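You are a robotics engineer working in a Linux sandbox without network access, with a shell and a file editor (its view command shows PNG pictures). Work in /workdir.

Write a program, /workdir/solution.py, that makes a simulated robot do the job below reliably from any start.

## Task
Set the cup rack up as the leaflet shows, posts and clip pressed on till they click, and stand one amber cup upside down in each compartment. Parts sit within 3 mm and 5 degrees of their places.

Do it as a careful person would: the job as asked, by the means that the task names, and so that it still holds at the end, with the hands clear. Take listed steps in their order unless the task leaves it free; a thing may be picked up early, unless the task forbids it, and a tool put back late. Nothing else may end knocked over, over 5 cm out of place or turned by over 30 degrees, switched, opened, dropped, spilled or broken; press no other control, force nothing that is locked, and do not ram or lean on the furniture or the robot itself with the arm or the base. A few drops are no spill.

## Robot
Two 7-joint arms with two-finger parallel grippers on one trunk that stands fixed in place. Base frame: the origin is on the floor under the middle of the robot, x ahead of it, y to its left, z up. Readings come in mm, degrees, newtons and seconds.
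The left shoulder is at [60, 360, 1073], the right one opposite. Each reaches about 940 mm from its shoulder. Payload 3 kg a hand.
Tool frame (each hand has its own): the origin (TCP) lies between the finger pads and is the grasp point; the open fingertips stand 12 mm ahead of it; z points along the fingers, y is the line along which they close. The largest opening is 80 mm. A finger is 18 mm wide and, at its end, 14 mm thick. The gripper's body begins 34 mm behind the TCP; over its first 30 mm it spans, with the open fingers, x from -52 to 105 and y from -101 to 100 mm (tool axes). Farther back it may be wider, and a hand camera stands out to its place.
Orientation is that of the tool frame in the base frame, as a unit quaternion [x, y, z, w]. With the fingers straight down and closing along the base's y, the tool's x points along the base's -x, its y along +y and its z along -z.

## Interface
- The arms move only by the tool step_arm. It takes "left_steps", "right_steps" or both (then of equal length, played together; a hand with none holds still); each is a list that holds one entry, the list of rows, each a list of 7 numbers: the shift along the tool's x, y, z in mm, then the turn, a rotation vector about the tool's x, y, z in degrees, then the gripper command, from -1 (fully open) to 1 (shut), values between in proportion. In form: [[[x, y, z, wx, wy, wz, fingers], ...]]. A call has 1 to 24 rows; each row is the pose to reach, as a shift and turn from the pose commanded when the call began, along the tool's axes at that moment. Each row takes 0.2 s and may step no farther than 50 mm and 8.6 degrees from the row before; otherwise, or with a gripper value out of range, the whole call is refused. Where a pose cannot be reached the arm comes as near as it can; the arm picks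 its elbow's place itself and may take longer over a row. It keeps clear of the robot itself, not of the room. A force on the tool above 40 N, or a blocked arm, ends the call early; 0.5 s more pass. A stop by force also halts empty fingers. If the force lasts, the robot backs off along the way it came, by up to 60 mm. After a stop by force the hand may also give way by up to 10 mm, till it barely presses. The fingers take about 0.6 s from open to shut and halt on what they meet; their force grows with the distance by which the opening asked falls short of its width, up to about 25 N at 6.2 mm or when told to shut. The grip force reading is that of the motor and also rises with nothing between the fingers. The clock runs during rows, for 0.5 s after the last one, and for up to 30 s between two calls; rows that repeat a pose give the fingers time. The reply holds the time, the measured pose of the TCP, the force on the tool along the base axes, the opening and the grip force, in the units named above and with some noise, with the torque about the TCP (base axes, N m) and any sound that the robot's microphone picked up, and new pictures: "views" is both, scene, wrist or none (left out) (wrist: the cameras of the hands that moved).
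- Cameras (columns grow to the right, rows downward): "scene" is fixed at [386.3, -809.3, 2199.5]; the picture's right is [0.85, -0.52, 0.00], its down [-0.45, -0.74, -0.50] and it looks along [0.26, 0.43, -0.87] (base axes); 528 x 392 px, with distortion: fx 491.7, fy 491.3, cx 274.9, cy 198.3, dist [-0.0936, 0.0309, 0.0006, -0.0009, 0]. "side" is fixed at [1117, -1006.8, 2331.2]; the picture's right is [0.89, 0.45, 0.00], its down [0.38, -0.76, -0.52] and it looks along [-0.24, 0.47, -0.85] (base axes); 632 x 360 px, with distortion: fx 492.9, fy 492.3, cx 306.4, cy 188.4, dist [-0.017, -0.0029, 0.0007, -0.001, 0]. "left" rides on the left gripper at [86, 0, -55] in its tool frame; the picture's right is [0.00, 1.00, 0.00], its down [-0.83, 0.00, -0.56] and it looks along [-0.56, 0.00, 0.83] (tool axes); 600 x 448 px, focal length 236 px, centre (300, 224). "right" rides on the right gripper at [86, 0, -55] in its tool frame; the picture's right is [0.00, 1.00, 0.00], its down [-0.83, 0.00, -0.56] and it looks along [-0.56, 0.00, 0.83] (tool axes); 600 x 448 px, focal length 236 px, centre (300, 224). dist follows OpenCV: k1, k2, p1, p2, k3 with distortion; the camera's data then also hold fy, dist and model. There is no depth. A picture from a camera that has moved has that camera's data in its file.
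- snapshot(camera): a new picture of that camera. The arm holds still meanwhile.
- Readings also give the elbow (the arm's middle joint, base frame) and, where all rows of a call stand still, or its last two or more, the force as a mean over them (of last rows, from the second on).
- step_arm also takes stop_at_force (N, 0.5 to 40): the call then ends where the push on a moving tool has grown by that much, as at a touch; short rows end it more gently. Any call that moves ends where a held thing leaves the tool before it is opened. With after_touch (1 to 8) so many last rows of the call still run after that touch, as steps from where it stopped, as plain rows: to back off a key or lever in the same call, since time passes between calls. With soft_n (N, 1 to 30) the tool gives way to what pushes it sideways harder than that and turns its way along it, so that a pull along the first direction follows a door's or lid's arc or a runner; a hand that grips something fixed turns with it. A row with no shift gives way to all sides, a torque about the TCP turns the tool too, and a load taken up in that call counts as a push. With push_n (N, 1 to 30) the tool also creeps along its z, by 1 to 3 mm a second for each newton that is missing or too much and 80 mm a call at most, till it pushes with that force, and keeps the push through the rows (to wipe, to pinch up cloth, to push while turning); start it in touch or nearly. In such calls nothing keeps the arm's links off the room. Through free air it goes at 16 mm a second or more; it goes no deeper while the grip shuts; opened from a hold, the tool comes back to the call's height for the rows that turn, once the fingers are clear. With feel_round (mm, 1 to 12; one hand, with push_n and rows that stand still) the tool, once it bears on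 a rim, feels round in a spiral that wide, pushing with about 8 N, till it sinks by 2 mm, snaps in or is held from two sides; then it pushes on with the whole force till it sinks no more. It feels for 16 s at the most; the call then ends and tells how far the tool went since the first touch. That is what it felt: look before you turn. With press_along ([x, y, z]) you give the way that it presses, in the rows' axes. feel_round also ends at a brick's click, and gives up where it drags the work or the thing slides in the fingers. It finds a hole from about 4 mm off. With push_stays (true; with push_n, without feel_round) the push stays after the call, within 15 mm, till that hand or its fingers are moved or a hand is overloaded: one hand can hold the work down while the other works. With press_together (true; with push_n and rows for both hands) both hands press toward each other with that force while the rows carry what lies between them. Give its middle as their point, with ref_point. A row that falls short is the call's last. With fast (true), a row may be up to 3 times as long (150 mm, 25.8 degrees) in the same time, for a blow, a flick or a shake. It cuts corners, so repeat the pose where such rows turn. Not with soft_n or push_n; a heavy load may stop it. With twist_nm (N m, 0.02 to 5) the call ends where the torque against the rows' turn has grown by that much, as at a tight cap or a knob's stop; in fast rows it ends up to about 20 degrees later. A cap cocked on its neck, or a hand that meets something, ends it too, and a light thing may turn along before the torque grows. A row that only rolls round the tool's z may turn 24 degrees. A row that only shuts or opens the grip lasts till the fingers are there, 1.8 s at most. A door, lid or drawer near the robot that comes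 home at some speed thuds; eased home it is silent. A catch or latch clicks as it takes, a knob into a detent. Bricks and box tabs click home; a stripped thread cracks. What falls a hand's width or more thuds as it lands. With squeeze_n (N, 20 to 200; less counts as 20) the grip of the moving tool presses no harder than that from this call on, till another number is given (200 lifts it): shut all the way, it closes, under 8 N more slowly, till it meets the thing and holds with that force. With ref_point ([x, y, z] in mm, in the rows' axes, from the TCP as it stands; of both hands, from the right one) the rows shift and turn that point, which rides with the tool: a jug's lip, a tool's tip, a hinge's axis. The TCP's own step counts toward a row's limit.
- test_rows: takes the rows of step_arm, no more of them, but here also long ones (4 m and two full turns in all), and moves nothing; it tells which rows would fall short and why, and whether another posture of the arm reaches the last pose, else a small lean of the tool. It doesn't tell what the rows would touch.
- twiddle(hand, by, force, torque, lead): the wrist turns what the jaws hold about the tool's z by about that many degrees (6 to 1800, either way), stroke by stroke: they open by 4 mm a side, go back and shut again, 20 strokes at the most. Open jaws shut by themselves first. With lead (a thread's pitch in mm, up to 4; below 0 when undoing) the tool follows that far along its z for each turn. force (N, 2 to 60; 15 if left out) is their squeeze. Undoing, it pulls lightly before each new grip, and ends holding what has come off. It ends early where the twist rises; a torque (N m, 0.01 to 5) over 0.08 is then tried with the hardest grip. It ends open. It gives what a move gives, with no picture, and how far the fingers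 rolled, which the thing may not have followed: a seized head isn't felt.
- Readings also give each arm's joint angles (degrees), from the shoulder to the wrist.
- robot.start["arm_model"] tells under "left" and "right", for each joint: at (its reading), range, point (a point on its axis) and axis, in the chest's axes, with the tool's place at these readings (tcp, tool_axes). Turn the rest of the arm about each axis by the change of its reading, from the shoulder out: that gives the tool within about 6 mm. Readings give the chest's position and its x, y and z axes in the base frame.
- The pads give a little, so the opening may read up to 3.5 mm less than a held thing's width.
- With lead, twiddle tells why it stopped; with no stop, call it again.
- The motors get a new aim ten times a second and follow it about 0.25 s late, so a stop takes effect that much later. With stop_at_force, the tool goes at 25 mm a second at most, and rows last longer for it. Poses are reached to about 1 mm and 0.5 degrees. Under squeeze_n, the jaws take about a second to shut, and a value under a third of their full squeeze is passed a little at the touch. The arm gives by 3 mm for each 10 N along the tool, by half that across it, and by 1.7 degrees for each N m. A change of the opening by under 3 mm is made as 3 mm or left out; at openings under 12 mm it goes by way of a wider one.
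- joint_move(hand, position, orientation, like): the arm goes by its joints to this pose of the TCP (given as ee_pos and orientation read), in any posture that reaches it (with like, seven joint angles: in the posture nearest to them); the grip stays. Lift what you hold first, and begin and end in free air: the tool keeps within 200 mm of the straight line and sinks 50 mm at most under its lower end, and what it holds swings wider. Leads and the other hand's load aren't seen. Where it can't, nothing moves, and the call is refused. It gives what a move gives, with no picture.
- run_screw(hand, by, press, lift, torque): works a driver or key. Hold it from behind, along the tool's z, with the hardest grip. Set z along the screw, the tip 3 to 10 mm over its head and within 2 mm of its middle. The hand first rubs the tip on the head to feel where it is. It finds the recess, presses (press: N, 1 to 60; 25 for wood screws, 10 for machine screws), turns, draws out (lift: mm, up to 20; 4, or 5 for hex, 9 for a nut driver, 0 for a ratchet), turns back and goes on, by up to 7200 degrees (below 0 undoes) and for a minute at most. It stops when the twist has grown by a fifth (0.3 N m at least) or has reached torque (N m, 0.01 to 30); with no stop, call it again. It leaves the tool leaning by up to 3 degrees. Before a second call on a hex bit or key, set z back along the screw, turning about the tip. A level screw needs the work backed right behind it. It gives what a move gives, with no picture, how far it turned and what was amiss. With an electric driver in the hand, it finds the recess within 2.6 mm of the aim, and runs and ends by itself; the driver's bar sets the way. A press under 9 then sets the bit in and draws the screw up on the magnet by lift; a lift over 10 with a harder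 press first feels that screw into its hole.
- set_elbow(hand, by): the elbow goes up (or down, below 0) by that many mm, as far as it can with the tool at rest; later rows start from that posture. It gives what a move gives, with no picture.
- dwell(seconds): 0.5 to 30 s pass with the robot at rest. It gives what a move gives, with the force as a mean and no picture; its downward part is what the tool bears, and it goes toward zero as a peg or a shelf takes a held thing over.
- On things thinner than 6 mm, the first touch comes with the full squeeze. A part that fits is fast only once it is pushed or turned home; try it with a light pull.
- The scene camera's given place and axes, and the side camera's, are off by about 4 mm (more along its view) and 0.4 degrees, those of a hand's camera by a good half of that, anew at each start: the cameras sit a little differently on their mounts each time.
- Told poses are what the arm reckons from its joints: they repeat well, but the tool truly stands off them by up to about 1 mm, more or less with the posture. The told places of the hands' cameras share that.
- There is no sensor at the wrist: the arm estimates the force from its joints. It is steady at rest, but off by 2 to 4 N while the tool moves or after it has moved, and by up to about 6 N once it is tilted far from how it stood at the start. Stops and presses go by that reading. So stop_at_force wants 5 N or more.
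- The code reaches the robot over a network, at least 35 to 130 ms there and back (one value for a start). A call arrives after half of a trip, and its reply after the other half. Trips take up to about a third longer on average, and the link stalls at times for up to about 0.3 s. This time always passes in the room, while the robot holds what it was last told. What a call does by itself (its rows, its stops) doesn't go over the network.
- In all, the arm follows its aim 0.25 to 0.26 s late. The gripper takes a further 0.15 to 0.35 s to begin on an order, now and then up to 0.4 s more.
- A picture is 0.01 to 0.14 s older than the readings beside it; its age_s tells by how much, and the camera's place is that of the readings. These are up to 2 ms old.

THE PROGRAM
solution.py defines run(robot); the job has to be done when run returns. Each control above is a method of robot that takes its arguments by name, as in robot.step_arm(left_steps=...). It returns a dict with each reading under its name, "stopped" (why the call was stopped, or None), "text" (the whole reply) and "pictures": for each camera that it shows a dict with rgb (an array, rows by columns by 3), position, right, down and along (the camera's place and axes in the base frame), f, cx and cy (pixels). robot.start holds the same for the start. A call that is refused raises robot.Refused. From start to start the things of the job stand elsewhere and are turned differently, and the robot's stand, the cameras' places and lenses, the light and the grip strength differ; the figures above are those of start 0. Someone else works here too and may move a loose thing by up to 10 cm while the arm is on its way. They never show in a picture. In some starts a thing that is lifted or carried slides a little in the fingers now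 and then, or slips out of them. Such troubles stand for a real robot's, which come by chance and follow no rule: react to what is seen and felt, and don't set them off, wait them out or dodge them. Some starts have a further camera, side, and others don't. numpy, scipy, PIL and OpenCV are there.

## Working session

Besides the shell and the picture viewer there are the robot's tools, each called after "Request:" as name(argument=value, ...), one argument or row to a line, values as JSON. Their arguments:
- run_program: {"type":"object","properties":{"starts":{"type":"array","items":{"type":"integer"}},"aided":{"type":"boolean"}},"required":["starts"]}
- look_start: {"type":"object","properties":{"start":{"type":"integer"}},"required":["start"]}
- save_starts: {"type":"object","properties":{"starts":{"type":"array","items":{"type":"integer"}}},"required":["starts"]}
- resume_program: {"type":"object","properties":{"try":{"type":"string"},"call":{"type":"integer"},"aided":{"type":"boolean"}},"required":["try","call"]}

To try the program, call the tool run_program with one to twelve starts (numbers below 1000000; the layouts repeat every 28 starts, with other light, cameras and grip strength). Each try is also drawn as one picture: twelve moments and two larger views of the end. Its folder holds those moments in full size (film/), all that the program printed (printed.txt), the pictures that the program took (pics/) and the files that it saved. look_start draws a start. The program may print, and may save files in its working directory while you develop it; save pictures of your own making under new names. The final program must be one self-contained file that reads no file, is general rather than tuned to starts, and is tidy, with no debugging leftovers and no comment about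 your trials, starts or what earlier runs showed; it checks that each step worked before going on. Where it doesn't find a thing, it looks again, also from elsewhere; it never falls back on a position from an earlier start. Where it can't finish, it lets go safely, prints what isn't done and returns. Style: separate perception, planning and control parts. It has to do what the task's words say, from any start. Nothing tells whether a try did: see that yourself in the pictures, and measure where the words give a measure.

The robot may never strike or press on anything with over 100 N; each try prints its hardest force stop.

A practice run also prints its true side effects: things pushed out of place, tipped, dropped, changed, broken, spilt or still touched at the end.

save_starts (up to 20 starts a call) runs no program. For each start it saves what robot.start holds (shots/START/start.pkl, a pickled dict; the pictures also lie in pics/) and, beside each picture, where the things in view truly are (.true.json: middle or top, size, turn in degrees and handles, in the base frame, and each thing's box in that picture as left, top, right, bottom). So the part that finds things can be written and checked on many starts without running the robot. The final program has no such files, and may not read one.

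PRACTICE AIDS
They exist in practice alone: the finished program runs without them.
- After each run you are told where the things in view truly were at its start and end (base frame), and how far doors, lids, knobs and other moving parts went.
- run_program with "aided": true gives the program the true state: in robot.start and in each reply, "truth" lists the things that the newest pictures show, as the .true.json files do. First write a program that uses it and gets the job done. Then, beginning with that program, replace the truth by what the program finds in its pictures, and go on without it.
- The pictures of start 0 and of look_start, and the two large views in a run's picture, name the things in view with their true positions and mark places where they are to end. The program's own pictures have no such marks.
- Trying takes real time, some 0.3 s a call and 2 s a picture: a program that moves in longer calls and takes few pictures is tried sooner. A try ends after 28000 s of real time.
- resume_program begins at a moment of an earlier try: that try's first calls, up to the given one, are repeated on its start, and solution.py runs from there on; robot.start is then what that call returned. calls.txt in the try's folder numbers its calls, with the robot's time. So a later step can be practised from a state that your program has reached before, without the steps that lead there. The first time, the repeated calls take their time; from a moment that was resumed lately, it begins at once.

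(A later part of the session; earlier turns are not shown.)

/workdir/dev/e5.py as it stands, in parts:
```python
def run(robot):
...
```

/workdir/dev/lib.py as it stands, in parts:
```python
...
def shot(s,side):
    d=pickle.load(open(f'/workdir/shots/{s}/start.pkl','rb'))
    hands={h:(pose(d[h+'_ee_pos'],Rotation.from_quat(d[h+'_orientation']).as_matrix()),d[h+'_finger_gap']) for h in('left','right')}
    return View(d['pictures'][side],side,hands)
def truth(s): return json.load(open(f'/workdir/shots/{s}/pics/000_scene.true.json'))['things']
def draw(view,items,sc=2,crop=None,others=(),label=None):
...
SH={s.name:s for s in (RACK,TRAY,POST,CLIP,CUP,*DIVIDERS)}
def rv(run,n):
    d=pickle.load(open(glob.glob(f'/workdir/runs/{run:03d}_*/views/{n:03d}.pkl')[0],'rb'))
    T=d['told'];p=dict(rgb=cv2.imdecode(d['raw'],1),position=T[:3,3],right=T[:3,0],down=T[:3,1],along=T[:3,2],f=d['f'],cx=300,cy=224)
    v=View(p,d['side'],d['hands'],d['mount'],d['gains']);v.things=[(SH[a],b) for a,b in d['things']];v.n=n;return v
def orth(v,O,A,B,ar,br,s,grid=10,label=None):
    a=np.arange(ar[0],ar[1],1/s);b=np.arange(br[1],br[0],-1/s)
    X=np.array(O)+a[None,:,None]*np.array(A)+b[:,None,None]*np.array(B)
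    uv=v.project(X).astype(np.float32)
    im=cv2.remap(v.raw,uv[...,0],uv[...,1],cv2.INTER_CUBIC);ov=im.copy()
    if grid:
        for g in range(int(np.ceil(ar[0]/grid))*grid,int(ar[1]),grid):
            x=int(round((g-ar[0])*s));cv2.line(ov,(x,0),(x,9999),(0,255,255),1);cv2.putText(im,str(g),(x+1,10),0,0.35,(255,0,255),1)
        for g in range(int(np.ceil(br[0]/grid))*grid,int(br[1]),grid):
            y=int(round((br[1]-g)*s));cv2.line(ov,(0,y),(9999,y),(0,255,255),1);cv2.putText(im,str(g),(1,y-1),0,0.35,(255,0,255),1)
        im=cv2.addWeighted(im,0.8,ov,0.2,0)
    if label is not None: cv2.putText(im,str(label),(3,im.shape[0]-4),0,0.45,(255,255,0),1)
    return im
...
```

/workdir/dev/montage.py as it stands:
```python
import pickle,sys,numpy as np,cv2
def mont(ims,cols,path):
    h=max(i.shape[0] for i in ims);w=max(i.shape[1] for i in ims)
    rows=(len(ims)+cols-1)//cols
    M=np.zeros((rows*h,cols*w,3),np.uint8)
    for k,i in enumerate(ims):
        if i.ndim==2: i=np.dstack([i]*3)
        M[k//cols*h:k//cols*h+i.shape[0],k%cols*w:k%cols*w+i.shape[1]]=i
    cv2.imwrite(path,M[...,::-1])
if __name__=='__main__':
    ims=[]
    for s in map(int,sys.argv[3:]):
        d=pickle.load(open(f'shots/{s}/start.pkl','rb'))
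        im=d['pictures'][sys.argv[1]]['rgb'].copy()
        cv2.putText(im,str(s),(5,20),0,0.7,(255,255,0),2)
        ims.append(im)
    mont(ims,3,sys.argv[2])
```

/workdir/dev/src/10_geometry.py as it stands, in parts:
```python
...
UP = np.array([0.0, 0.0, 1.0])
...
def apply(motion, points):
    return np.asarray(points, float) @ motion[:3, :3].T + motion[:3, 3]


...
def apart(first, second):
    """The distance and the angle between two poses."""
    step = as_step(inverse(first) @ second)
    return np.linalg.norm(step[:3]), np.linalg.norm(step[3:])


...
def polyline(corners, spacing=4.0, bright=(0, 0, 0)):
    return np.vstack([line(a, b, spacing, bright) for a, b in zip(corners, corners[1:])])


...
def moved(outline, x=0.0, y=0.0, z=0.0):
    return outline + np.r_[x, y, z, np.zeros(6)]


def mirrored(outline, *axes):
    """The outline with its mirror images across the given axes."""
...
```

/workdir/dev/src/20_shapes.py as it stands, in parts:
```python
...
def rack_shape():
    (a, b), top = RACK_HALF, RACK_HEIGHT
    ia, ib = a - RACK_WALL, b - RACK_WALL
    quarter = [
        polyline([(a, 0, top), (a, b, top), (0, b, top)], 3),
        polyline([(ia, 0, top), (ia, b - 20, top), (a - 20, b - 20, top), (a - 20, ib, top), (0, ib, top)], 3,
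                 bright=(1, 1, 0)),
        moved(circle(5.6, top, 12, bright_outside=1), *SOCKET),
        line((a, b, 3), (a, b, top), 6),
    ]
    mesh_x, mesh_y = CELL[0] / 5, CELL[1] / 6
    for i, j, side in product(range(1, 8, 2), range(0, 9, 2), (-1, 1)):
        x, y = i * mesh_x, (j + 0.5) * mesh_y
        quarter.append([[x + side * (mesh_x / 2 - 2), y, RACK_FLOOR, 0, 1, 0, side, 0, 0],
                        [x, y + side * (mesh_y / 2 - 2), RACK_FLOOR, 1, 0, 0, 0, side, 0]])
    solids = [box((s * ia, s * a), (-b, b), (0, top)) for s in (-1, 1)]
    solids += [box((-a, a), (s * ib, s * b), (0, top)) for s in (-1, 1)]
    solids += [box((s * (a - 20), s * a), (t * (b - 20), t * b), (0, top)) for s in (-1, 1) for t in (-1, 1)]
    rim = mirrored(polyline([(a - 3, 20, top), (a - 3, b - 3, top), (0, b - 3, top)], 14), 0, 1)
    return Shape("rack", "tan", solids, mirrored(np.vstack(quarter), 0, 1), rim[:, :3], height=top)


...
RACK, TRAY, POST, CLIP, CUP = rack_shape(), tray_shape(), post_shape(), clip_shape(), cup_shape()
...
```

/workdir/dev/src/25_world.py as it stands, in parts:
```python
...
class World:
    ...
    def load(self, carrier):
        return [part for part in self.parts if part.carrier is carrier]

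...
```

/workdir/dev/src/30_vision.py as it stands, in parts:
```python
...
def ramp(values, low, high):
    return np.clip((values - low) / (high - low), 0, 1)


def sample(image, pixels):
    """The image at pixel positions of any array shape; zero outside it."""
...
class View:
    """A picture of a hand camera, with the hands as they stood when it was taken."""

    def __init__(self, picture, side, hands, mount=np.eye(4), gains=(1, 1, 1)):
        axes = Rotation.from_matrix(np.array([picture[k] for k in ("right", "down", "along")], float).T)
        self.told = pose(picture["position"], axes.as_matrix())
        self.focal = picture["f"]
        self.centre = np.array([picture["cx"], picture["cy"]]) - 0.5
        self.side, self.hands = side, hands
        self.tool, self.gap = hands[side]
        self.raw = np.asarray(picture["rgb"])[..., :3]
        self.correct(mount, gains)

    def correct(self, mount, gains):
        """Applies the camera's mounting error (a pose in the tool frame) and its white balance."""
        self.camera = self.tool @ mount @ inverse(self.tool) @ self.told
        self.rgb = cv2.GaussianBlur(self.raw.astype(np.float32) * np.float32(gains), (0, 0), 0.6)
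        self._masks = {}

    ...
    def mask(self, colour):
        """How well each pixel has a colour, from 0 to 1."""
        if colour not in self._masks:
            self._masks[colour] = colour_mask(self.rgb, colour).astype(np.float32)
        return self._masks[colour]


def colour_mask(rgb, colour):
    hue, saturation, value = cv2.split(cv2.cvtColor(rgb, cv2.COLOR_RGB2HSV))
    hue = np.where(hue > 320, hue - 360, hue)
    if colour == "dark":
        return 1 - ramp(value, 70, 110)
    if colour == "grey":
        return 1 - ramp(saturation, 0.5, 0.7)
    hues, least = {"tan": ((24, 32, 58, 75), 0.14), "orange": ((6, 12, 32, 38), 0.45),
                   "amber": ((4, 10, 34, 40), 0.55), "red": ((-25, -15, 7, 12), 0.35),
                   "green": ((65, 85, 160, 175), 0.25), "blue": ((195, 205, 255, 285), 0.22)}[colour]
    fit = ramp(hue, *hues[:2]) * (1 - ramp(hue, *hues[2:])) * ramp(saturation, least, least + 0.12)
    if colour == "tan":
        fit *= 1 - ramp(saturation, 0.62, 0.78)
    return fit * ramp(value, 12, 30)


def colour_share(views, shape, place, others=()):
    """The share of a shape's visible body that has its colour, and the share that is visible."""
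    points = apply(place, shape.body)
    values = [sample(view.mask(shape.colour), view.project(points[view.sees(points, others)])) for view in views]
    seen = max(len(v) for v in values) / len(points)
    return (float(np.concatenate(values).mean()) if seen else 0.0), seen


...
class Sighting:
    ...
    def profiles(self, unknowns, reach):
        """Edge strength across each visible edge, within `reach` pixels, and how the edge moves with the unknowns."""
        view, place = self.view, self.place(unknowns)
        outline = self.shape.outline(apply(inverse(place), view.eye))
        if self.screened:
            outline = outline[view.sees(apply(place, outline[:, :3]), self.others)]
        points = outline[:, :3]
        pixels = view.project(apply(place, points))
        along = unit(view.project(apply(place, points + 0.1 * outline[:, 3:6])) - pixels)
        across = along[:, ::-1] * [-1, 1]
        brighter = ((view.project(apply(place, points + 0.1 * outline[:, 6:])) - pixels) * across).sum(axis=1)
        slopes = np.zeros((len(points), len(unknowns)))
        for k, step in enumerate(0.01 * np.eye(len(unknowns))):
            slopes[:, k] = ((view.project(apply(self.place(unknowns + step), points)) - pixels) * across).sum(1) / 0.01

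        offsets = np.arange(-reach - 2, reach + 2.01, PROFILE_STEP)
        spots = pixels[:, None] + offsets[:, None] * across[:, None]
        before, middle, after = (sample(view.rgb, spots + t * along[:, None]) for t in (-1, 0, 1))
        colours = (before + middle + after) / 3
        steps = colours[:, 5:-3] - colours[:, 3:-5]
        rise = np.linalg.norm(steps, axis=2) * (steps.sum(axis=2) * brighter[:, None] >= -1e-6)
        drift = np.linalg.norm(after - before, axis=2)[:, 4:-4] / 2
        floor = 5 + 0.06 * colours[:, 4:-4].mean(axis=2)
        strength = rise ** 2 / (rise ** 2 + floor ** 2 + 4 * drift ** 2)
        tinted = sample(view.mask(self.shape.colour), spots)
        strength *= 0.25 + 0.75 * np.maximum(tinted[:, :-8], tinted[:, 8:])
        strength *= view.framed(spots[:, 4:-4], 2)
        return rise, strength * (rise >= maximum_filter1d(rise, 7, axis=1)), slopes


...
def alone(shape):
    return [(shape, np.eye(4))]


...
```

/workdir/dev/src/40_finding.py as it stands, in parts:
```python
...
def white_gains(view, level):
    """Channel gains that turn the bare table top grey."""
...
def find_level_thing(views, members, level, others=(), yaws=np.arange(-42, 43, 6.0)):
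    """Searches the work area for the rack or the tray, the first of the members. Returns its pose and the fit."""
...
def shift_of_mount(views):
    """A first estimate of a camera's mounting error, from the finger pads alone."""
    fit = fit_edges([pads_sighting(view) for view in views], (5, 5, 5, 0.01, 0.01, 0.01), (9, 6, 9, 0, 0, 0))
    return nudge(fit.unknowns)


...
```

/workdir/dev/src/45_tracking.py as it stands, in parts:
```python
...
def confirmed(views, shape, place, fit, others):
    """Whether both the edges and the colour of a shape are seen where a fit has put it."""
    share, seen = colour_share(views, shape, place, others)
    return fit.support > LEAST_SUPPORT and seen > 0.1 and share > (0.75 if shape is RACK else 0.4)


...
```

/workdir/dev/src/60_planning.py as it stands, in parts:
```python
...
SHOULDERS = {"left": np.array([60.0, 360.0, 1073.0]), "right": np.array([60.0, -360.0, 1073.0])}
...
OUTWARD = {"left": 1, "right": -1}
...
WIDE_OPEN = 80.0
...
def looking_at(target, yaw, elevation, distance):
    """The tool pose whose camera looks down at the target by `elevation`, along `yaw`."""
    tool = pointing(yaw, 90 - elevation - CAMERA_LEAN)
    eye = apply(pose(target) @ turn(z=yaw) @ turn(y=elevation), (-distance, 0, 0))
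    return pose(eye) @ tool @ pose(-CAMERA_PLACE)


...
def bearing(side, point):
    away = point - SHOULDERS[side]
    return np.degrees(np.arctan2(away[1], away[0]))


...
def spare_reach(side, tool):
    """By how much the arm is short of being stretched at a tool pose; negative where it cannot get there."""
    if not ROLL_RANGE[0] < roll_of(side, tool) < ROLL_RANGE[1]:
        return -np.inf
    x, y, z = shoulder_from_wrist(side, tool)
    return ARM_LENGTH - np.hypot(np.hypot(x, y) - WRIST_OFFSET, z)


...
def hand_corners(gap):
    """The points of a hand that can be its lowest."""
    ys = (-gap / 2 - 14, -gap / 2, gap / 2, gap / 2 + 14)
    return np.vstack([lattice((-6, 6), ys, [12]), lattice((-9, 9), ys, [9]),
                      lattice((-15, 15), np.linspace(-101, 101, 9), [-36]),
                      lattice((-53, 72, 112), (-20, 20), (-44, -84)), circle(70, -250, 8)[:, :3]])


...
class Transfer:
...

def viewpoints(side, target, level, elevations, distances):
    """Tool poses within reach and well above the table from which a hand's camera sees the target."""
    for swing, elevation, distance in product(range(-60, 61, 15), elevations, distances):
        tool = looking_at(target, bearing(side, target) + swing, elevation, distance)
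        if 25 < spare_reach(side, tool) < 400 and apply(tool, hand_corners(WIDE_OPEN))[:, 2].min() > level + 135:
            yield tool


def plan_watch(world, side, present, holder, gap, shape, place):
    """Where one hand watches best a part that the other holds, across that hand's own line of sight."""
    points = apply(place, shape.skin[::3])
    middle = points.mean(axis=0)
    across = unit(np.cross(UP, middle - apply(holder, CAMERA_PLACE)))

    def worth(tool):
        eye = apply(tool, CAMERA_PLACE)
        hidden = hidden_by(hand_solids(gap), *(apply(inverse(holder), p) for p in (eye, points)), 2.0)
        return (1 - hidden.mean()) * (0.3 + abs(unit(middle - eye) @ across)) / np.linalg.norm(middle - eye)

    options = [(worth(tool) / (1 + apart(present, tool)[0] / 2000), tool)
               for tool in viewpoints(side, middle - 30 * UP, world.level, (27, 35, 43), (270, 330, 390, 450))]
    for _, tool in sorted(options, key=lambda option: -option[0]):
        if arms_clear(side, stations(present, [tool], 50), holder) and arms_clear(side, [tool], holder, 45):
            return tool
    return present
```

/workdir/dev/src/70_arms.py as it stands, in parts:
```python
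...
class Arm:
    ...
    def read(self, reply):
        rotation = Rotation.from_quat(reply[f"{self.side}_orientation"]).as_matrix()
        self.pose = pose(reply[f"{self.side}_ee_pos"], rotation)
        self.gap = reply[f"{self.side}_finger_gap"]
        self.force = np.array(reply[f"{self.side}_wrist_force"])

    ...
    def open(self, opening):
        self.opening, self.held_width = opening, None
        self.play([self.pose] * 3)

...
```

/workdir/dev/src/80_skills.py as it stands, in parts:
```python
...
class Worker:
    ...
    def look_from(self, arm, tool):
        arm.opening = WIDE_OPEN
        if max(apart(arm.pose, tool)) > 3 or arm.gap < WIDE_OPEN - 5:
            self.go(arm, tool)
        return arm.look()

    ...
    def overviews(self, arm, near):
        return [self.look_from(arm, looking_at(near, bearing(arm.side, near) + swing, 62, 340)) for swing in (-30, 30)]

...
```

Request:
run_program(
  starts=[1,2,3],
  aided=true,
)

```text
start 1: the program crashed; ended at 7 s after 4 calls; force stops 0; side effects: none; picture: runs/007_start1/film.png
truly, at the start (base frame, mm): cup rack middle [799.0, -142.0, 771.0], turned -90.0 degrees; long divider middle [767.0, 209.0, 770.0], turned -106.0 degrees; long divider middle [813.0, 196.0, 770.0], turned -106.0 degrees; short divider middle [860.0, 183.0, 770.0], turned -106.0 degrees; short divider middle [906.0, 170.0, 770.0], turned -106.0 degrees; amber cup middle [855.0, -336.0, 796.0], turned -90.0 degrees; amber cup middle [855.0, -420.0, 796.0], turned -90.0 degrees; amber cup middle [855.0, -504.0, 796.0], turned -90.0 degrees; amber cup middle [775.0, -336.0, 796.0], turned -90.0 degrees; amber cup middle [775.0, -420.0, 796.0], turned -90.0 degrees; amber cup middle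 [775.0, -504.0, 796.0], turned -90.0 degrees; amber cup middle [695.0, -336.0, 796.0], turned -90.0 degrees; amber cup middle [695.0, -420.0, 796.0], turned -90.0 degrees; amber cup middle [695.0, -504.0, 796.0], turned -90.0 degrees; stacking post middle [739.0, 334.0, 778.0], turned -106.0 degrees; stacking post middle [725.0, 286.0, 778.0], turned -106.0 degrees
truly, at the end (base frame, mm): cup rack middle [799.0, -142.0, 771.0], turned -90.0 degrees; long divider middle [767.0, 209.0, 770.0], turned -106.0 degrees; long divider middle [813.0, 196.0, 770.0], turned -106.0 degrees; short divider middle [860.0, 183.0, 770.0], turned -106.0 degrees; short divider middle [906.0, 170.0, 770.0], turned -106.0 degrees; amber cup middle [855.0, -336.0, 796.0], turned -90.0 degrees; amber cup middle [855.0, -420.0, 796.0], turned -90.0 degrees; amber cup middle [855.0, -504.0, 796.0], turned -90.0 degrees; amber cup middle [775.0, -336.0, 796.0], turned -90.0 degrees; amber cup middle [775.0, -420.0, 796.0], turned -90.0 degrees; amber cup middle [775.0, -504.0, 796.0], turned -90.0 degrees; amber cup middle [695.0, -336.0, 796.0], turned -90.0 degrees; amber cup middle [695.0, -420.0, 796.0], turned -90.0 degrees; amber cup middle [695.0, -504.0, 796.0], turned -90.0 degrees; stacking post middle [739.0, 334.0, 778.0], turned -106.0 degrees; stacking post middle [725.0, 286.0, 778.0], turned -106.0 degrees
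Traceback (most recent call last):
  File "solution.py", line 1391, in run
    w=Worker(robot);W=w.world;w.survey();homes=[W.rack.pose[:3,3].copy(),W.tray.pose[:3,3].copy()]
                              ~~~~~~~~^^
  File "solution.py", line 1211, in survey
    rack = self.calibrate(self.arms["right"], np.array([790, -100, TABLE_HEIGHT + 30]))
  File "solution.py", line 1201, in calibrate
    raise Trouble("the rack is not in sight")
<run_path>.Trouble: the rack is not in sight

start 2: the program crashed; ended at 17 s after 9 calls; force stops 0; side effects: none; picture: runs/007_start2/film.png
truly, at the start (base frame, mm): cup rack middle [766.0, -137.0, 771.0], turned -87.0 degrees; long divider middle [743.0, 197.0, 770.0], turned -88.0 degrees; long divider middle [791.0, 199.0, 770.0], turned -88.0 degrees; short divider middle [839.0, 200.0, 770.0], turned -88.0 degrees; short divider middle [887.0, 202.0, 770.0], turned -88.0 degrees; amber cup middle [855.0, -336.0, 796.0], turned -90.0 degrees; amber cup middle [855.0, -420.0, 796.0], turned -90.0 degrees; amber cup middle [855.0, -504.0, 796.0], turned -90.0 degrees; amber cup middle [775.0, -336.0, 796.0], turned -90.0 degrees; amber cup middle [775.0, -420.0, 796.0], turned -90.0 degrees; amber cup middle [775.0, -504.0, 796.0], turned -90.0 degrees; amber cup middle [695.0, -336.0, 796.0], turned -90.0 degrees; amber cup middle [695.0, -420.0, 796.0], turned -90.0 degrees; amber cup middle [695.0, -504.0, 796.0], turned -90.0 degrees; stacking post middle [678.0, 307.0, 778.0], turned -88.0 degrees; stacking post middle [680.0, 257.0, 778.0], turned -88.0 degrees
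truly, at the end (base frame, mm): cup rack middle [766.0, -137.0, 771.0], turned -87.0 degrees; long divider middle [743.0, 197.0, 770.0], turned -88.0 degrees; long divider middle [791.0, 199.0, 770.0], turned -88.0 degrees; short divider middle [839.0, 200.0, 770.0], turned -88.0 degrees; short divider middle [887.0, 202.0, 770.0], turned -88.0 degrees; amber cup middle [855.0, -336.0, 796.0], turned -90.0 degrees; amber cup middle [855.0, -420.0, 796.0], turned -90.0 degrees; amber cup middle [855.0, -504.0, 796.0], turned -90.0 degrees; amber cup middle [775.0, -336.0, 796.0], turned -90.0 degrees; amber cup middle [775.0, -420.0, 796.0], turned -90.0 degrees; amber cup middle [775.0, -504.0, 796.0], turned -90.0 degrees; amber cup middle [695.0, -336.0, 796.0], turned -90.0 degrees; amber cup middle [695.0, -420.0, 796.0], turned -90.0 degrees; amber cup middle [695.0, -504.0, 796.0], turned -90.0 degrees; stacking post middle [678.0, 307.0, 778.0], turned -88.0 degrees; stacking post middle [680.0, 257.0, 778.0], turned -88.0 degrees
Traceback (most recent call last):
  File "solution.py", line 1391, in run
    w=Worker(robot);W=w.world;w.survey();homes=[W.rack.pose[:3,3].copy(),W.tray.pose[:3,3].copy()]
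                              ~~~~~~~~^^
  File "solution.py", line 1213, in survey
    again = self.calibrate(self.arms["left"], rack[:3, 3] + 30 * UP)
  File "solution.py", line 1194, in calibrate
    views = [self.look_from(arm, looking_at(near, bearing(arm.side, near) + OUTWARD[arm.side] * swing, *sight))
             ~~~~~~~~~~~~~~^^^^^^^^^^^^^^^^^^^^^^^^^^^^^^^^^^^^^^^^^^^^^^^^^^^^^^^^^^^^^^^^^^^^^^^^^^^^^^^^^^^^
  File "solution.py", line 1187, in look_from
    self.go(arm, tool)
    ~~~~~~~^^^^^^^^^^^
  File "solution.py", line 1182, in go
    arm.move(*route, pace=24 if arm.held_width else 40)
    ~~~~~~~~^^^^^^^^^^^^^^^^^^^^^^^^^^^^^^^^^^^^^^^^^^^
  File "solution.py", line 1107, in move
    raise Trouble(stopped or f"the {self.side} arm fell short")
<run_path>.Trouble: the left arm fell short

start 3: the program crashed; ended at 7 s after 4 calls; force stops 0; side effects: none; picture: runs/007_start3/film.png
truly, at the start (base frame, mm): cup rack middle [797.0, -124.0, 771.0], turned -95.0 degrees; long divider middle [729.0, 200.0, 770.0], turned -87.0 degrees; long divider middle [777.0, 202.0, 770.0], turned -87.0 degrees; short divider middle [825.0, 204.0, 770.0], turned -87.0 degrees; short divider middle [873.0, 206.0, 770.0], turned -87.0 degrees; amber cup middle [852.0, -331.0, 796.0], turned -89.0 degrees; amber cup middle [854.0, -415.0, 796.0], turned -89.0 degrees; amber cup middle [856.0, -499.0, 796.0], turned -89.0 degrees; amber cup middle [772.0, -332.0, 796.0], turned -89.0 degrees; amber cup middle [774.0, -416.0, 796.0], turned -89.0 degrees; amber cup middle [776.0, -500.0, 796.0], turned -89.0 degrees; amber cup middle [692.0, -334.0, 796.0], turned -89.0 degrees; amber cup middle [694.0, -418.0, 796.0], turned -89.0 degrees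; amber cup middle [696.0, -502.0, 796.0], turned -89.0 degrees; stacking post middle [662.0, 309.0, 778.0], turned -87.0 degrees; stacking post middle [665.0, 259.0, 778.0], turned -87.0 degrees
truly, at the end (base frame, mm): cup rack middle [797.0, -124.0, 771.0], turned -95.0 degrees; long divider middle [729.0, 200.0, 770.0], turned -87.0 degrees; long divider middle [777.0, 202.0, 770.0], turned -87.0 degrees; short divider middle [825.0, 204.0, 770.0], turned -87.0 degrees; short divider middle [873.0, 206.0, 770.0], turned -87.0 degrees; amber cup middle [852.0, -331.0, 796.0], turned -89.0 degrees; amber cup middle [854.0, -415.0, 796.0], turned -89.0 degrees; amber cup middle [856.0, -499.0, 796.0], turned -89.0 degrees; amber cup middle [772.0, -332.0, 796.0], turned -89.0 degrees; amber cup middle [774.0, -416.0, 796.0], turned -89.0 degrees; amber cup middle [776.0, -500.0, 796.0], turned -89.0 degrees; amber cup middle [692.0, -334.0, 796.0], turned -89.0 degrees; amber cup middle [694.0, -418.0, 796.0], turned -89.0 degrees; amber cup middle [696.0, -502.0, 796.0], turned -89.0 degrees; stacking post middle [662.0, 309.0, 778.0], turned -87.0 degrees; stacking post middle [665.0, 259.0, 778.0], turned -87.0 degrees
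Traceback (most recent call last):
  File "solution.py", line 1391, in run
    w=Worker(robot);W=w.world;w.survey();homes=[W.rack.pose[:3,3].copy(),W.tray.pose[:3,3].copy()]
                              ~~~~~~~~^^
  File "solution.py", line 1211, in survey
    rack = self.calibrate(self.arms["right"], np.array([790, -100, TABLE_HEIGHT + 30]))
  File "solution.py", line 1201, in calibrate
    raise Trouble("the rack is not in sight")
<run_path>.Trouble: the rack is not in sight
```

```bash
cd /workdir/runs; for s in 1 2 3; do cut -c1-170 007_start$s/log.txt; echo; done; cd ../dev; python3 - <<'EOF'
s=open('lib.py').read()
a=s.index("def rv(run,n):");b=s.index("def orth(")
s=s[:a]+'''def rdir(run): return glob.glob(f'/workdir/runs/{run:03d}_*')[0] if isinstance(run,int) else f'/workdir/runs/{run[0]:03d}_start{run[1]}'
def rv(run,n):
    d=pickle.load(open(f'{rdir(run)}/views/{n:03d}.pkl','rb'))
    T=d['told'];p=dict(rgb=cv2.imdecode(d['raw'],1),position=T[:3,3],right=T[:3,0],down=T[:3,1],along=T[:3,2],f=d['f'],cx=300,cy=224)
    v=View(p,d['side'],d['hands'],d['mount'],d['gains']);v.things=[(SH[a],b) for a,b in d['things']];v.n=n;v.d=d;return v
'''+s[b:]
open('lib.py','w').write(s)
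EOF
cat > /tmp/a.py <<'EOF'
from lib import *
ims=[]
for s in (1,3):
    vs=[rv((7,s),n) for n in (2,4)];m=shift_of_mount(vs);g=white_gains(vs[0],740);print(g)
    for v in vs:v.correct(m,g)
    P,f=find_level_thing(vs,alone(RACK),740)
    ims+=[draw(vs[0],[],1),(vs[0].mask('tan')*255).astype(np.uint8)[::-1,::-1]]
mont(ims,2,'/tmp/a.png')
EOF
python3 - < /tmp/a.py
```

```text
#1 t4 w3 calibrate/go R [ 728.2 -103.6  971.6] g 80.0 F [-1.6  0.2 -0.6]  
#2 look R survey/calibrate
#3 t7 w5 calibrate/go R [ 686.4 -203.   973. ] g 80.0 F [-0.7  2.2 -0.7]  
#4 look R survey/calibrate
   mount0 [-0.7  0.1 -1.9 -0.   0.   0. ]
    NO rack [ 798.7 -142.8  740.5] 0.1 d [ 0. -0. -0. -0. -0. -0.] s 0.47 1912 c 0.38 1.0
TROUBLE the rack is not in sight

#1 t4 w3 calibrate/go R [ 728.8 -105.4  971. ] g 80.0 F [-2.  -0.3 -0.4]  
#2 look R survey/calibrate
#3 t7 w5 calibrate/go R [ 687.1 -202.9  972.9] g 80.0 F [-0.2  0.6  2. ]  
#4 look R survey/calibrate
   mount0 [ 0.2 -0.5 -1.6 -0.   0.   0. ]
    ok rack [ 766.4 -136.8  740.5] 3.1 d [ 0.  0. -0.  0.  0.  0.] s 0.61 1965 c 0.8 1.0
   mount [-0.2 -0.   0.2  0.2 -0.1  0.2] [ 767.  -137.5  741.     0.    -0.     2.9]
#5 t12 w11 overviews/go R [ 723.2 -356.1 1026.5] g 80.0 F [-1.1 -0.5 -0.4]  
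#6 look R survey/overviews
#7 t14 w14 overviews/go R [ 719.2 -435.9 1026.4] g 80.0 F [-1.2 -0.2  0.9]  
#8 look R survey/overviews
#9 t17 w16 calibrate/go L [692.7 -93.2 976.4] g 80.0 F [-0.3  0.   0.8]  
TROUBLE the left arm fell short

#1 t5 w3 calibrate/go R [ 729.1 -104.5  970.9] g 79.9 F [-2.6 -1.   0. ]  
#2 look R survey/calibrate
#3 t7 w5 calibrate/go R [ 686.7 -202.6  973.3] g 79.9 F [-0.3  0.1  0.5]  
#4 look R survey/calibrate
   mount0 [-2.1  2.9  2.5  0.  -0.  -0. ]
    NO rack [ 797.4 -123.7  738.9] -5.4 d [-0.1  0.1  0.1  0.1  0.1 -0. ] s 0.25 1932 c 0.14 1.0
TROUBLE the rack is not in sight

[1.   0.98 1.02]
[0.99 1.   1.01]
```

View /tmp/a.png

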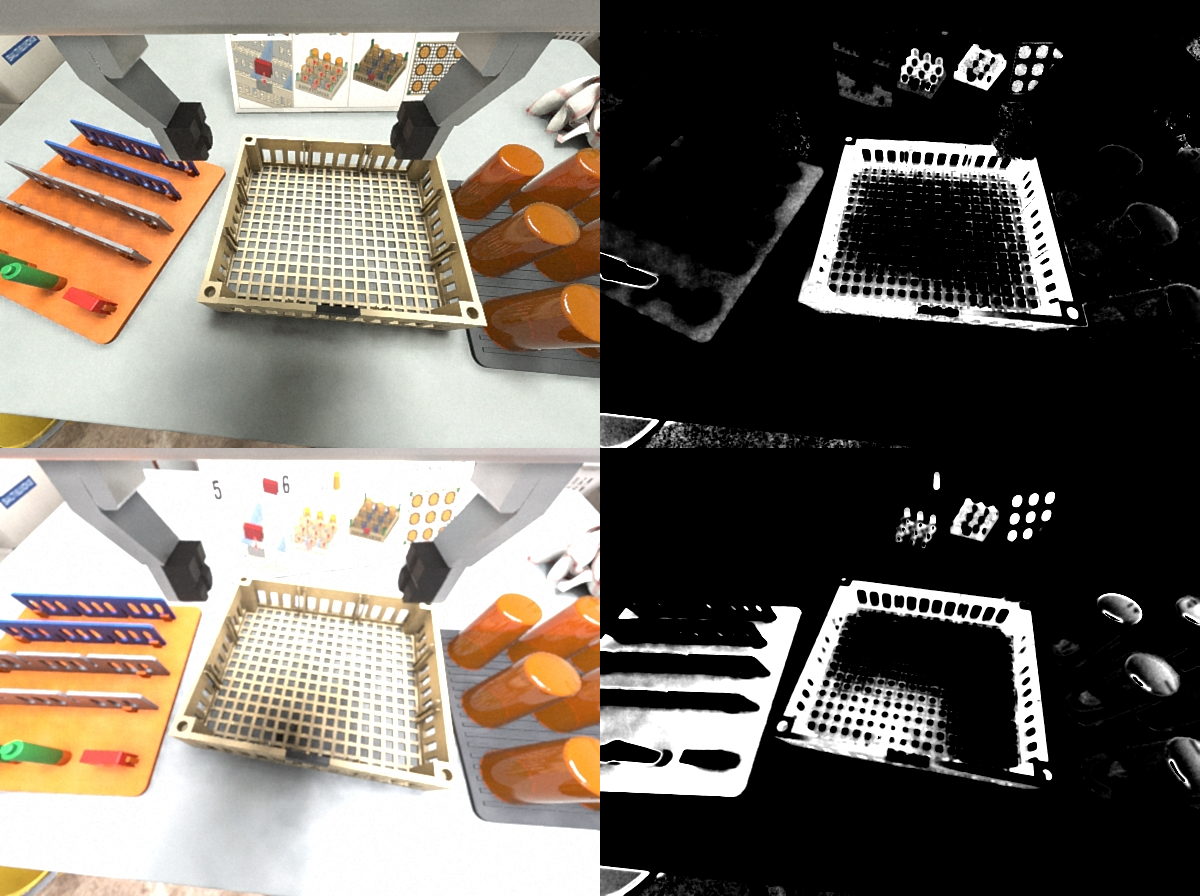

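Request:
save_starts(
  starts=[28,29,30,31,32,33,34,35,36,37,38,39,40,41,42,43,44,45],
)

```text
shots/28: start.pkl, pics/000_scene.true.json, pics/000_right.true.json, pics/000_left.true.json, pics/000_side.true.json
shots/29: start.pkl, pics/000_scene.true.json, pics/000_right.true.json, pics/000_left.true.json, pics/000_side.true.json
shots/30: start.pkl, pics/000_scene.true.json, pics/000_right.true.json, pics/000_left.true.json, pics/000_side.true.json
shots/31: start.pkl, pics/000_scene.true.json, pics/000_right.true.json, pics/000_left.true.json, pics/000_side.true.json
shots/32: start.pkl, pics/000_scene.true.json, pics/000_right.true.json, pics/000_left.true.json, pics/000_side.true.json
shots/33: start.pkl, pics/000_scene.true.json, pics/000_right.true.json, pics/000_left.true.json, pics/000_side.true.json
shots/34: start.pkl, pics/000_scene.true.json, pics/000_right.true.json, pics/000_left.true.json, pics/000_side.true.json
shots/35: start.pkl, pics/000_scene.true.json, pics/000_right.true.json, pics/000_left.true.json, pics/000_side.true.json
shots/36: start.pkl, pics/000_scene.true.json, pics/000_right.true.json, pics/000_left.true.json, pics/000_side.true.json
shots/37: start.pkl, pics/000_scene.true.json, pics/000_right.true.json, pics/000_left.true.json, pics/000_side.true.json
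shots/38: start.pkl, pics/000_scene.true.json, pics/000_right.true.json, pics/000_left.true.json, pics/000_side.true.json
shots/39: start.pkl, pics/000_scene.true.json, pics/000_right.true.json, pics/000_left.true.json, pics/000_side.true.json
shots/40: start.pkl, pics/000_scene.true.json, pics/000_right.true.json, pics/000_left.true.json, pics/000_side.true.json
shots/41: start.pkl, pics/000_scene.true.json, pics/000_right.true.json, pics/000_left.true.json, pics/000_side.true.json
shots/42: start.pkl, pics/000_scene.true.json, pics/000_right.true.json, pics/000_left.true.json, pics/000_side.true.json
shots/43: start.pkl, pics/000_scene.true.json, pics/000_right.true.json, pics/000_left.true.json, pics/000_side.true.json
shots/44: start.pkl, pics/000_scene.true.json, pics/000_right.true.json, pics/000_left.true.json, pics/000_side.true.json
shots/45: start.pkl, pics/000_scene.true.json, pics/000_right.true.json, pics/000_left.true.json, pics/000_side.true.json
```

```bash
cd /workdir/dev; cat > /tmp/a.py <<'EOF'
from lib import *
rows=[]
for s in list(range(18))+list(range(28,46)):
    for side in ('left','right'):
        v=shot(s,side);g=v.raw.astype(float);m=g.mean(2)
        noise=np.median(np.abs(m-cv2.GaussianBlur(m,(0,0),1)))
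        rows.append((s,side[0],round(np.median(m)),round((g.max(2)>=250).mean(),2),round(noise,1),v))
rows.sort(key=lambda r:r[2])
print([r[:5] for r in rows[:6]]);rows2=sorted(rows,key=lambda r:-r[3]);print(' '.join(f'{r[0]}{r[1]}:{r[3]}' for r in rows2[:14]))
print(' '.join(f'{r[0]}{r[1]}:{r[4]}' for r in sorted(rows,key=lambda r:-r[4])[:6]))
sel=rows[:3]+rows2[:6]
mont([draw(r[5],[],0.66,label=r[:2]) for r in sel],3,'/tmp/a.png')
EOF
python3 - < /tmp/a.py
```

```text
[(29, 'r', 87, np.float64(0.0), np.float64(1.1)), (11, 'l', 88, np.float64(0.0), np.float64(1.0)), (10, 'l', 89, np.float64(0.0), np.float64(1.2)), (44, 'r', 89, np.float64(0.0), np.float64(1.6)), (42, 'r', 91, np.float64(0.0), np.float64(0.9)), (8, 'r', 95, np.float64(0.0), np.float64(0.9))]
3r:0.37 30l:0.1 1r:0.09 43l:0.08 0l:0.07 39r:0.06 15l:0.06 41l:0.05 43r:0.05 4l:0.05 31l:0.05 1l:0.04 17r:0.04 39l:0.04
5r:2.2 4l:2.2 28r:2.1 9r:2.1 1r:2.0 30r:1.9
```

View /tmp/a.png

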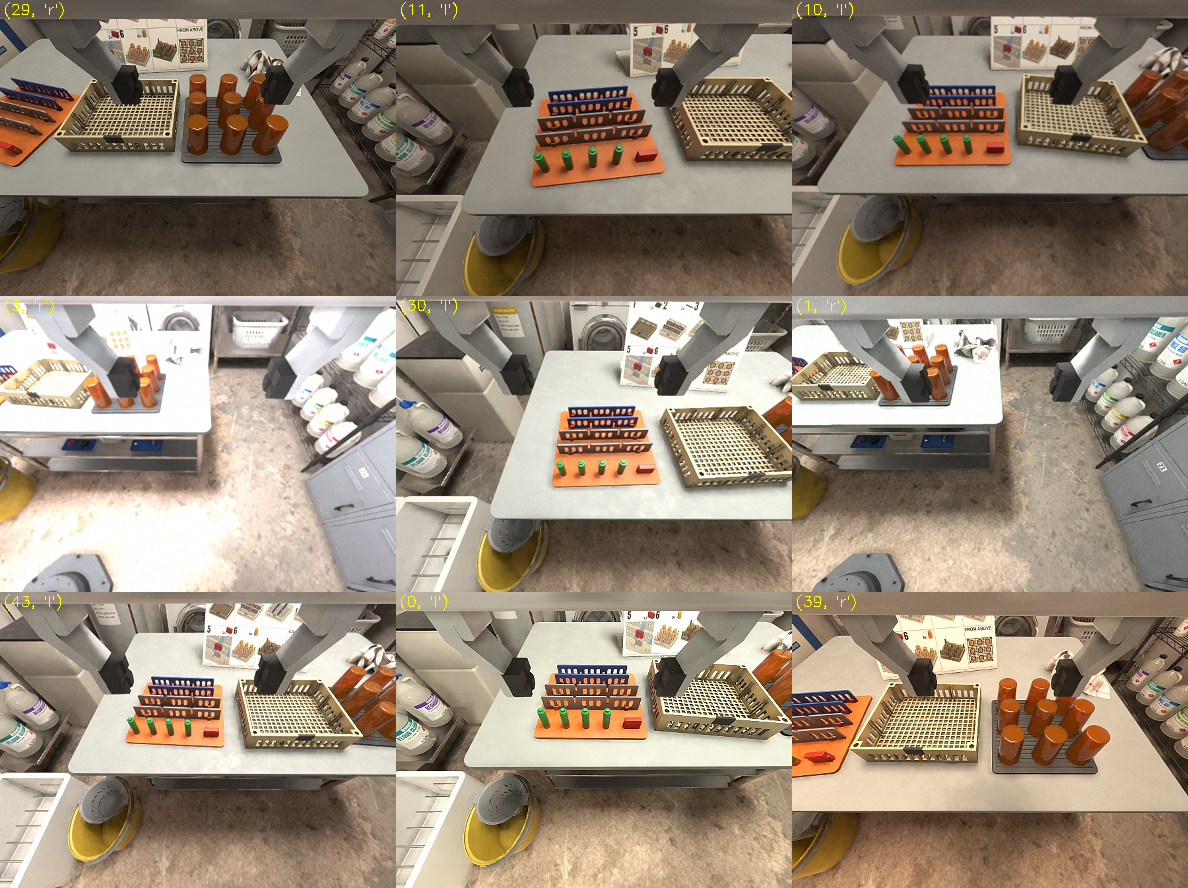

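```bash
cd /workdir/dev; python3 - <<'EOF'
p='src/30_vision.py';s=open(p).read()
s=s.replace('''        self.rgb = cv2.GaussianBlur(self.raw.astype(np.float32) * np.float32(gains), (0, 0), 0.6)
''','''        self.rgb = cv2.GaussianBlur(np.minimum(self.raw * np.float32(gains / np.min(gains)), 255), (0, 0), 0.6)
''')
s=s.replace("gains=(1, 1, 1)","gains=np.ones(3)")
a=s.index("def colour_mask");b=s.index("def colour_share")
s=s[:a]+'''# For each colour: the hues at which it fades in and out, and its least saturation.
COLOURS = {"tan": ((24, 32, 58, 75), 0.14), "orange": ((6, 12, 32, 38), 0.45), "amber": ((4, 10, 34, 40), 0.5),
           "red": ((-25, -15, 7, 12), 0.35), "green": ((65, 85, 160, 175), 0.22), "blue": ((195, 205, 255, 285), 0.22)}


def colour_mask(rgb, colour):
    hue, saturation, value = cv2.split(cv2.cvtColor(rgb, cv2.COLOR_RGB2HSV))
    glare = ramp(value, 235, 250)
    if colour == "glare":
        return glare
    if colour == "dark":
        return 1 - ramp(value, 70, 110)
    if colour == "grey":
        return 1 - ramp(saturation, 0.5, 0.7)
    hues, least = COLOURS[colour]
    hue = np.where(hue > 320, hue - 360, hue)
    yellowed, paled = 10 * glare, 0.4 * least * glare
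    fit = ramp(hue, *hues[:2]) * (1 - ramp(hue - yellowed, *hues[2:])) * ramp(saturation + paled, least, least + 0.12)
    if colour == "tan":
        fit *= 1 - ramp(saturation + 0.3 * glare, 0.62, 0.78)
    return fit * ramp(value, 12, 30)


'''+s[b:]
s=s.replace("tinted = sample(view.mask(self.shape.colour), spots)",'tinted = np.maximum(sample(view.mask(self.shape.colour), spots), 0.6 * sample(view.mask("glare"), spots))')
open(p,'w').write(s)
p='src/20_shapes.py';s=open(p).read()
s=s.replace("rim = mirrored(polyline([(a - 3, 20, top), (a - 3, b - 3, top), (0, b - 3, top)], 14), 0, 1)","rim = mirrored(moved(polyline([(a - 3, 20, top), (a - 3, b - 3, top), (0, b - 3, top)], 14), z=-12), 0, 1)")
open(p,'w').write(s)
p='src/45_tracking.py';s=open(p).read()
s=s.replace("share > (0.75 if shape is RACK else 0.4)","share > 0.4")
open(p,'w').write(s)
p='src/60_planning.py';s=open(p).read()
a=s.index("def viewpoints");b=s.index("def plan_watch")
s=s[:a]+'''def viewpoints(side, target, level, swings, elevations, distances):
    """Tool poses within reach and well above the table from which a hand's camera sees the target."""
    for swing, elevation, distance in product(swings, elevations, distances):
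        tool = looking_at(target, bearing(side, target) + swing, elevation, distance)
        if 25 < spare_reach(side, tool) < 400 and apply(tool, hand_corners(WIDE_OPEN))[:, 2].min() > level + 135:
            yield tool


def plan_overviews(side, target, level, swings=(-30, 30)):
    """For each swing to the side, the steepest view of the target that the hand can get."""
    firsts = [next(viewpoints(side, target, level, [swing], range(65, 24, -5), (320, 380)), None) for swing in swings]
    return [tool for tool in firsts if tool is not None]


'''+s[b:]
s=s.replace("""    options = [(worth(tool) / (1 + apart(present, tool)[0] / 2000), tool)
               for tool in viewpoints(side, middle - 30 * UP, world.level, (27, 35, 43), (270, 330, 390, 450))]
    for _, tool in sorted(options, key=lambda option: -option[0]):""","""    options = viewpoints(side, middle - 30 * UP, world.level, range(-60, 61, 15), (27, 35, 43), (300, 360, 420, 480))
    for tool in sorted(options, key=lambda tool: -worth(tool) / (1 + apart(present, tool)[0] / 2000)):""")
open(p,'w').write(s)
p='src/80_skills.py';s=open(p).read()
s=s.replace('''        views = [self.look_from(arm, looking_at(near, bearing(arm.side, near) + OUTWARD[arm.side] * swing, *sight))
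                 for swing, *sight in ((15, 62, 300), (-25, 45, 340))]
''','''        views = self.overviews(arm, near)
''')
s=s.replace("return [self.look_from(arm, looking_at(near, bearing(arm.side, near) + swing, 62, 340)) for swing in (-30, 30)]","return [self.look_from(arm, tool) for tool in plan_overviews(arm.side, near, self.world.level)]")
open(p,'w').write(s)
EOF
cat > /tmp/a.py <<'EOF'
from lib import *
for side in SHOULDERS: print([t[:3,3].round() for t in plan_overviews(side,np.array([813,-140,770]),740)])
out=[]
for s in (1,2,3):
    vs=[rv((7,s),n) for n in (2,4)];m=shift_of_mount(vs);g=white_gains(vs[0],740)
    for v in vs:v.correct(m,g)
    P,f=find_level_thing(vs,alone(RACK),740);print(P[:3,3],round(f.support,2),colour_share(vs,RACK,P))
for s in list(range(18))+list(range(28,46)):
    T=truth(s)[0]
    for side in ('left','right'):
        v=shot(s,side)
        if abs(v.tool[1,3])>500: continue
        v.correct(shift_of_mount([v]),white_gains(v,740));P,f=find_level_thing([v],alone(RACK),740)
        out.append(f"{s}{side[0]}:{np.linalg.norm(P[:2,3]-T['centre'][:2]):.0f}/{f.support:.2f}/{colour_share([v],RACK,P)[0]:.2f}")
print(' '.join(out))
EOF
python3 - < /tmp/a.py; ./build.sh devlog.py e5.py
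```

```text
[array([ 745.,   -3., 1015.]), array([ 660., -130., 1015.])]
[array([ 756., -126.,  992.]), array([ 772., -183.,  992.])]
[ 798.67 -142.79  740.51] 0.53 (0.8979494571685791, 1.0)
[ 766.43 -136.75  740.52] 0.64 (0.9848797917366028, 1.0)
[ 797.95 -124.11  738.04] 0.27 (0.7314409613609314, 1.0)
0l:2/0.60/0.90 0r:2/0.58/0.93 1l:1/0.59/0.86 2l:3/0.62/0.96 3l:3/0.55/0.89 4l:1/0.59/0.88 5l:2/0.69/0.94 5r:2/0.67/0.90 6l:2/0.58/0.80 6r:2/0.65/0.99 8l:2/0.68/0.76 8r:2/0.62/0.88 9l:2/0.63/0.83 10l:1/0.55/0.88 10r:1/0.64/0.98 11l:18/0.42/0.97 13l:3/0.37/0.70 14l:2/0.63/0.98 15l:1/0.54/0.78 15r:1/0.53/0.72 16l:1/0.62/0.95 16r:2/0.54/0.79 17l:1/0.45/0.83 17r:1/0.55/0.69 28l:3/0.68/0.90 29l:2/0.65/0.79 29r:1/0.71/0.93 30l:2/0.50/0.82 30r:1/0.56/0.68 31l:2/0.51/0.82 32l:0/0.65/0.87 33l:1/0.65/0.84 33r:1/0.69/0.94 34l:1/0.65/0.90 35l:1/0.71/0.93 35r:1/0.60/0.89 36l:1/0.68/0.86 36r:2/0.62/0.87 37r:1/0.66/0.94 38l:2/0.60/0.90 39l:1/0.62/0.86 39r:1/0.59/0.68 40l:1/0.69/0.81 40r:0/0.68/0.99 41l:1/0.63/0.70 42l:0/0.69/0.99 42r:1/0.62/0.94 43l:2/0.51/0.83 43r:3/0.63/0.90 44l:1/0.53/0.99 44r:1/0.63/0.82 45l:1/0.66/0.86 45r:1/0.65/0.83
```

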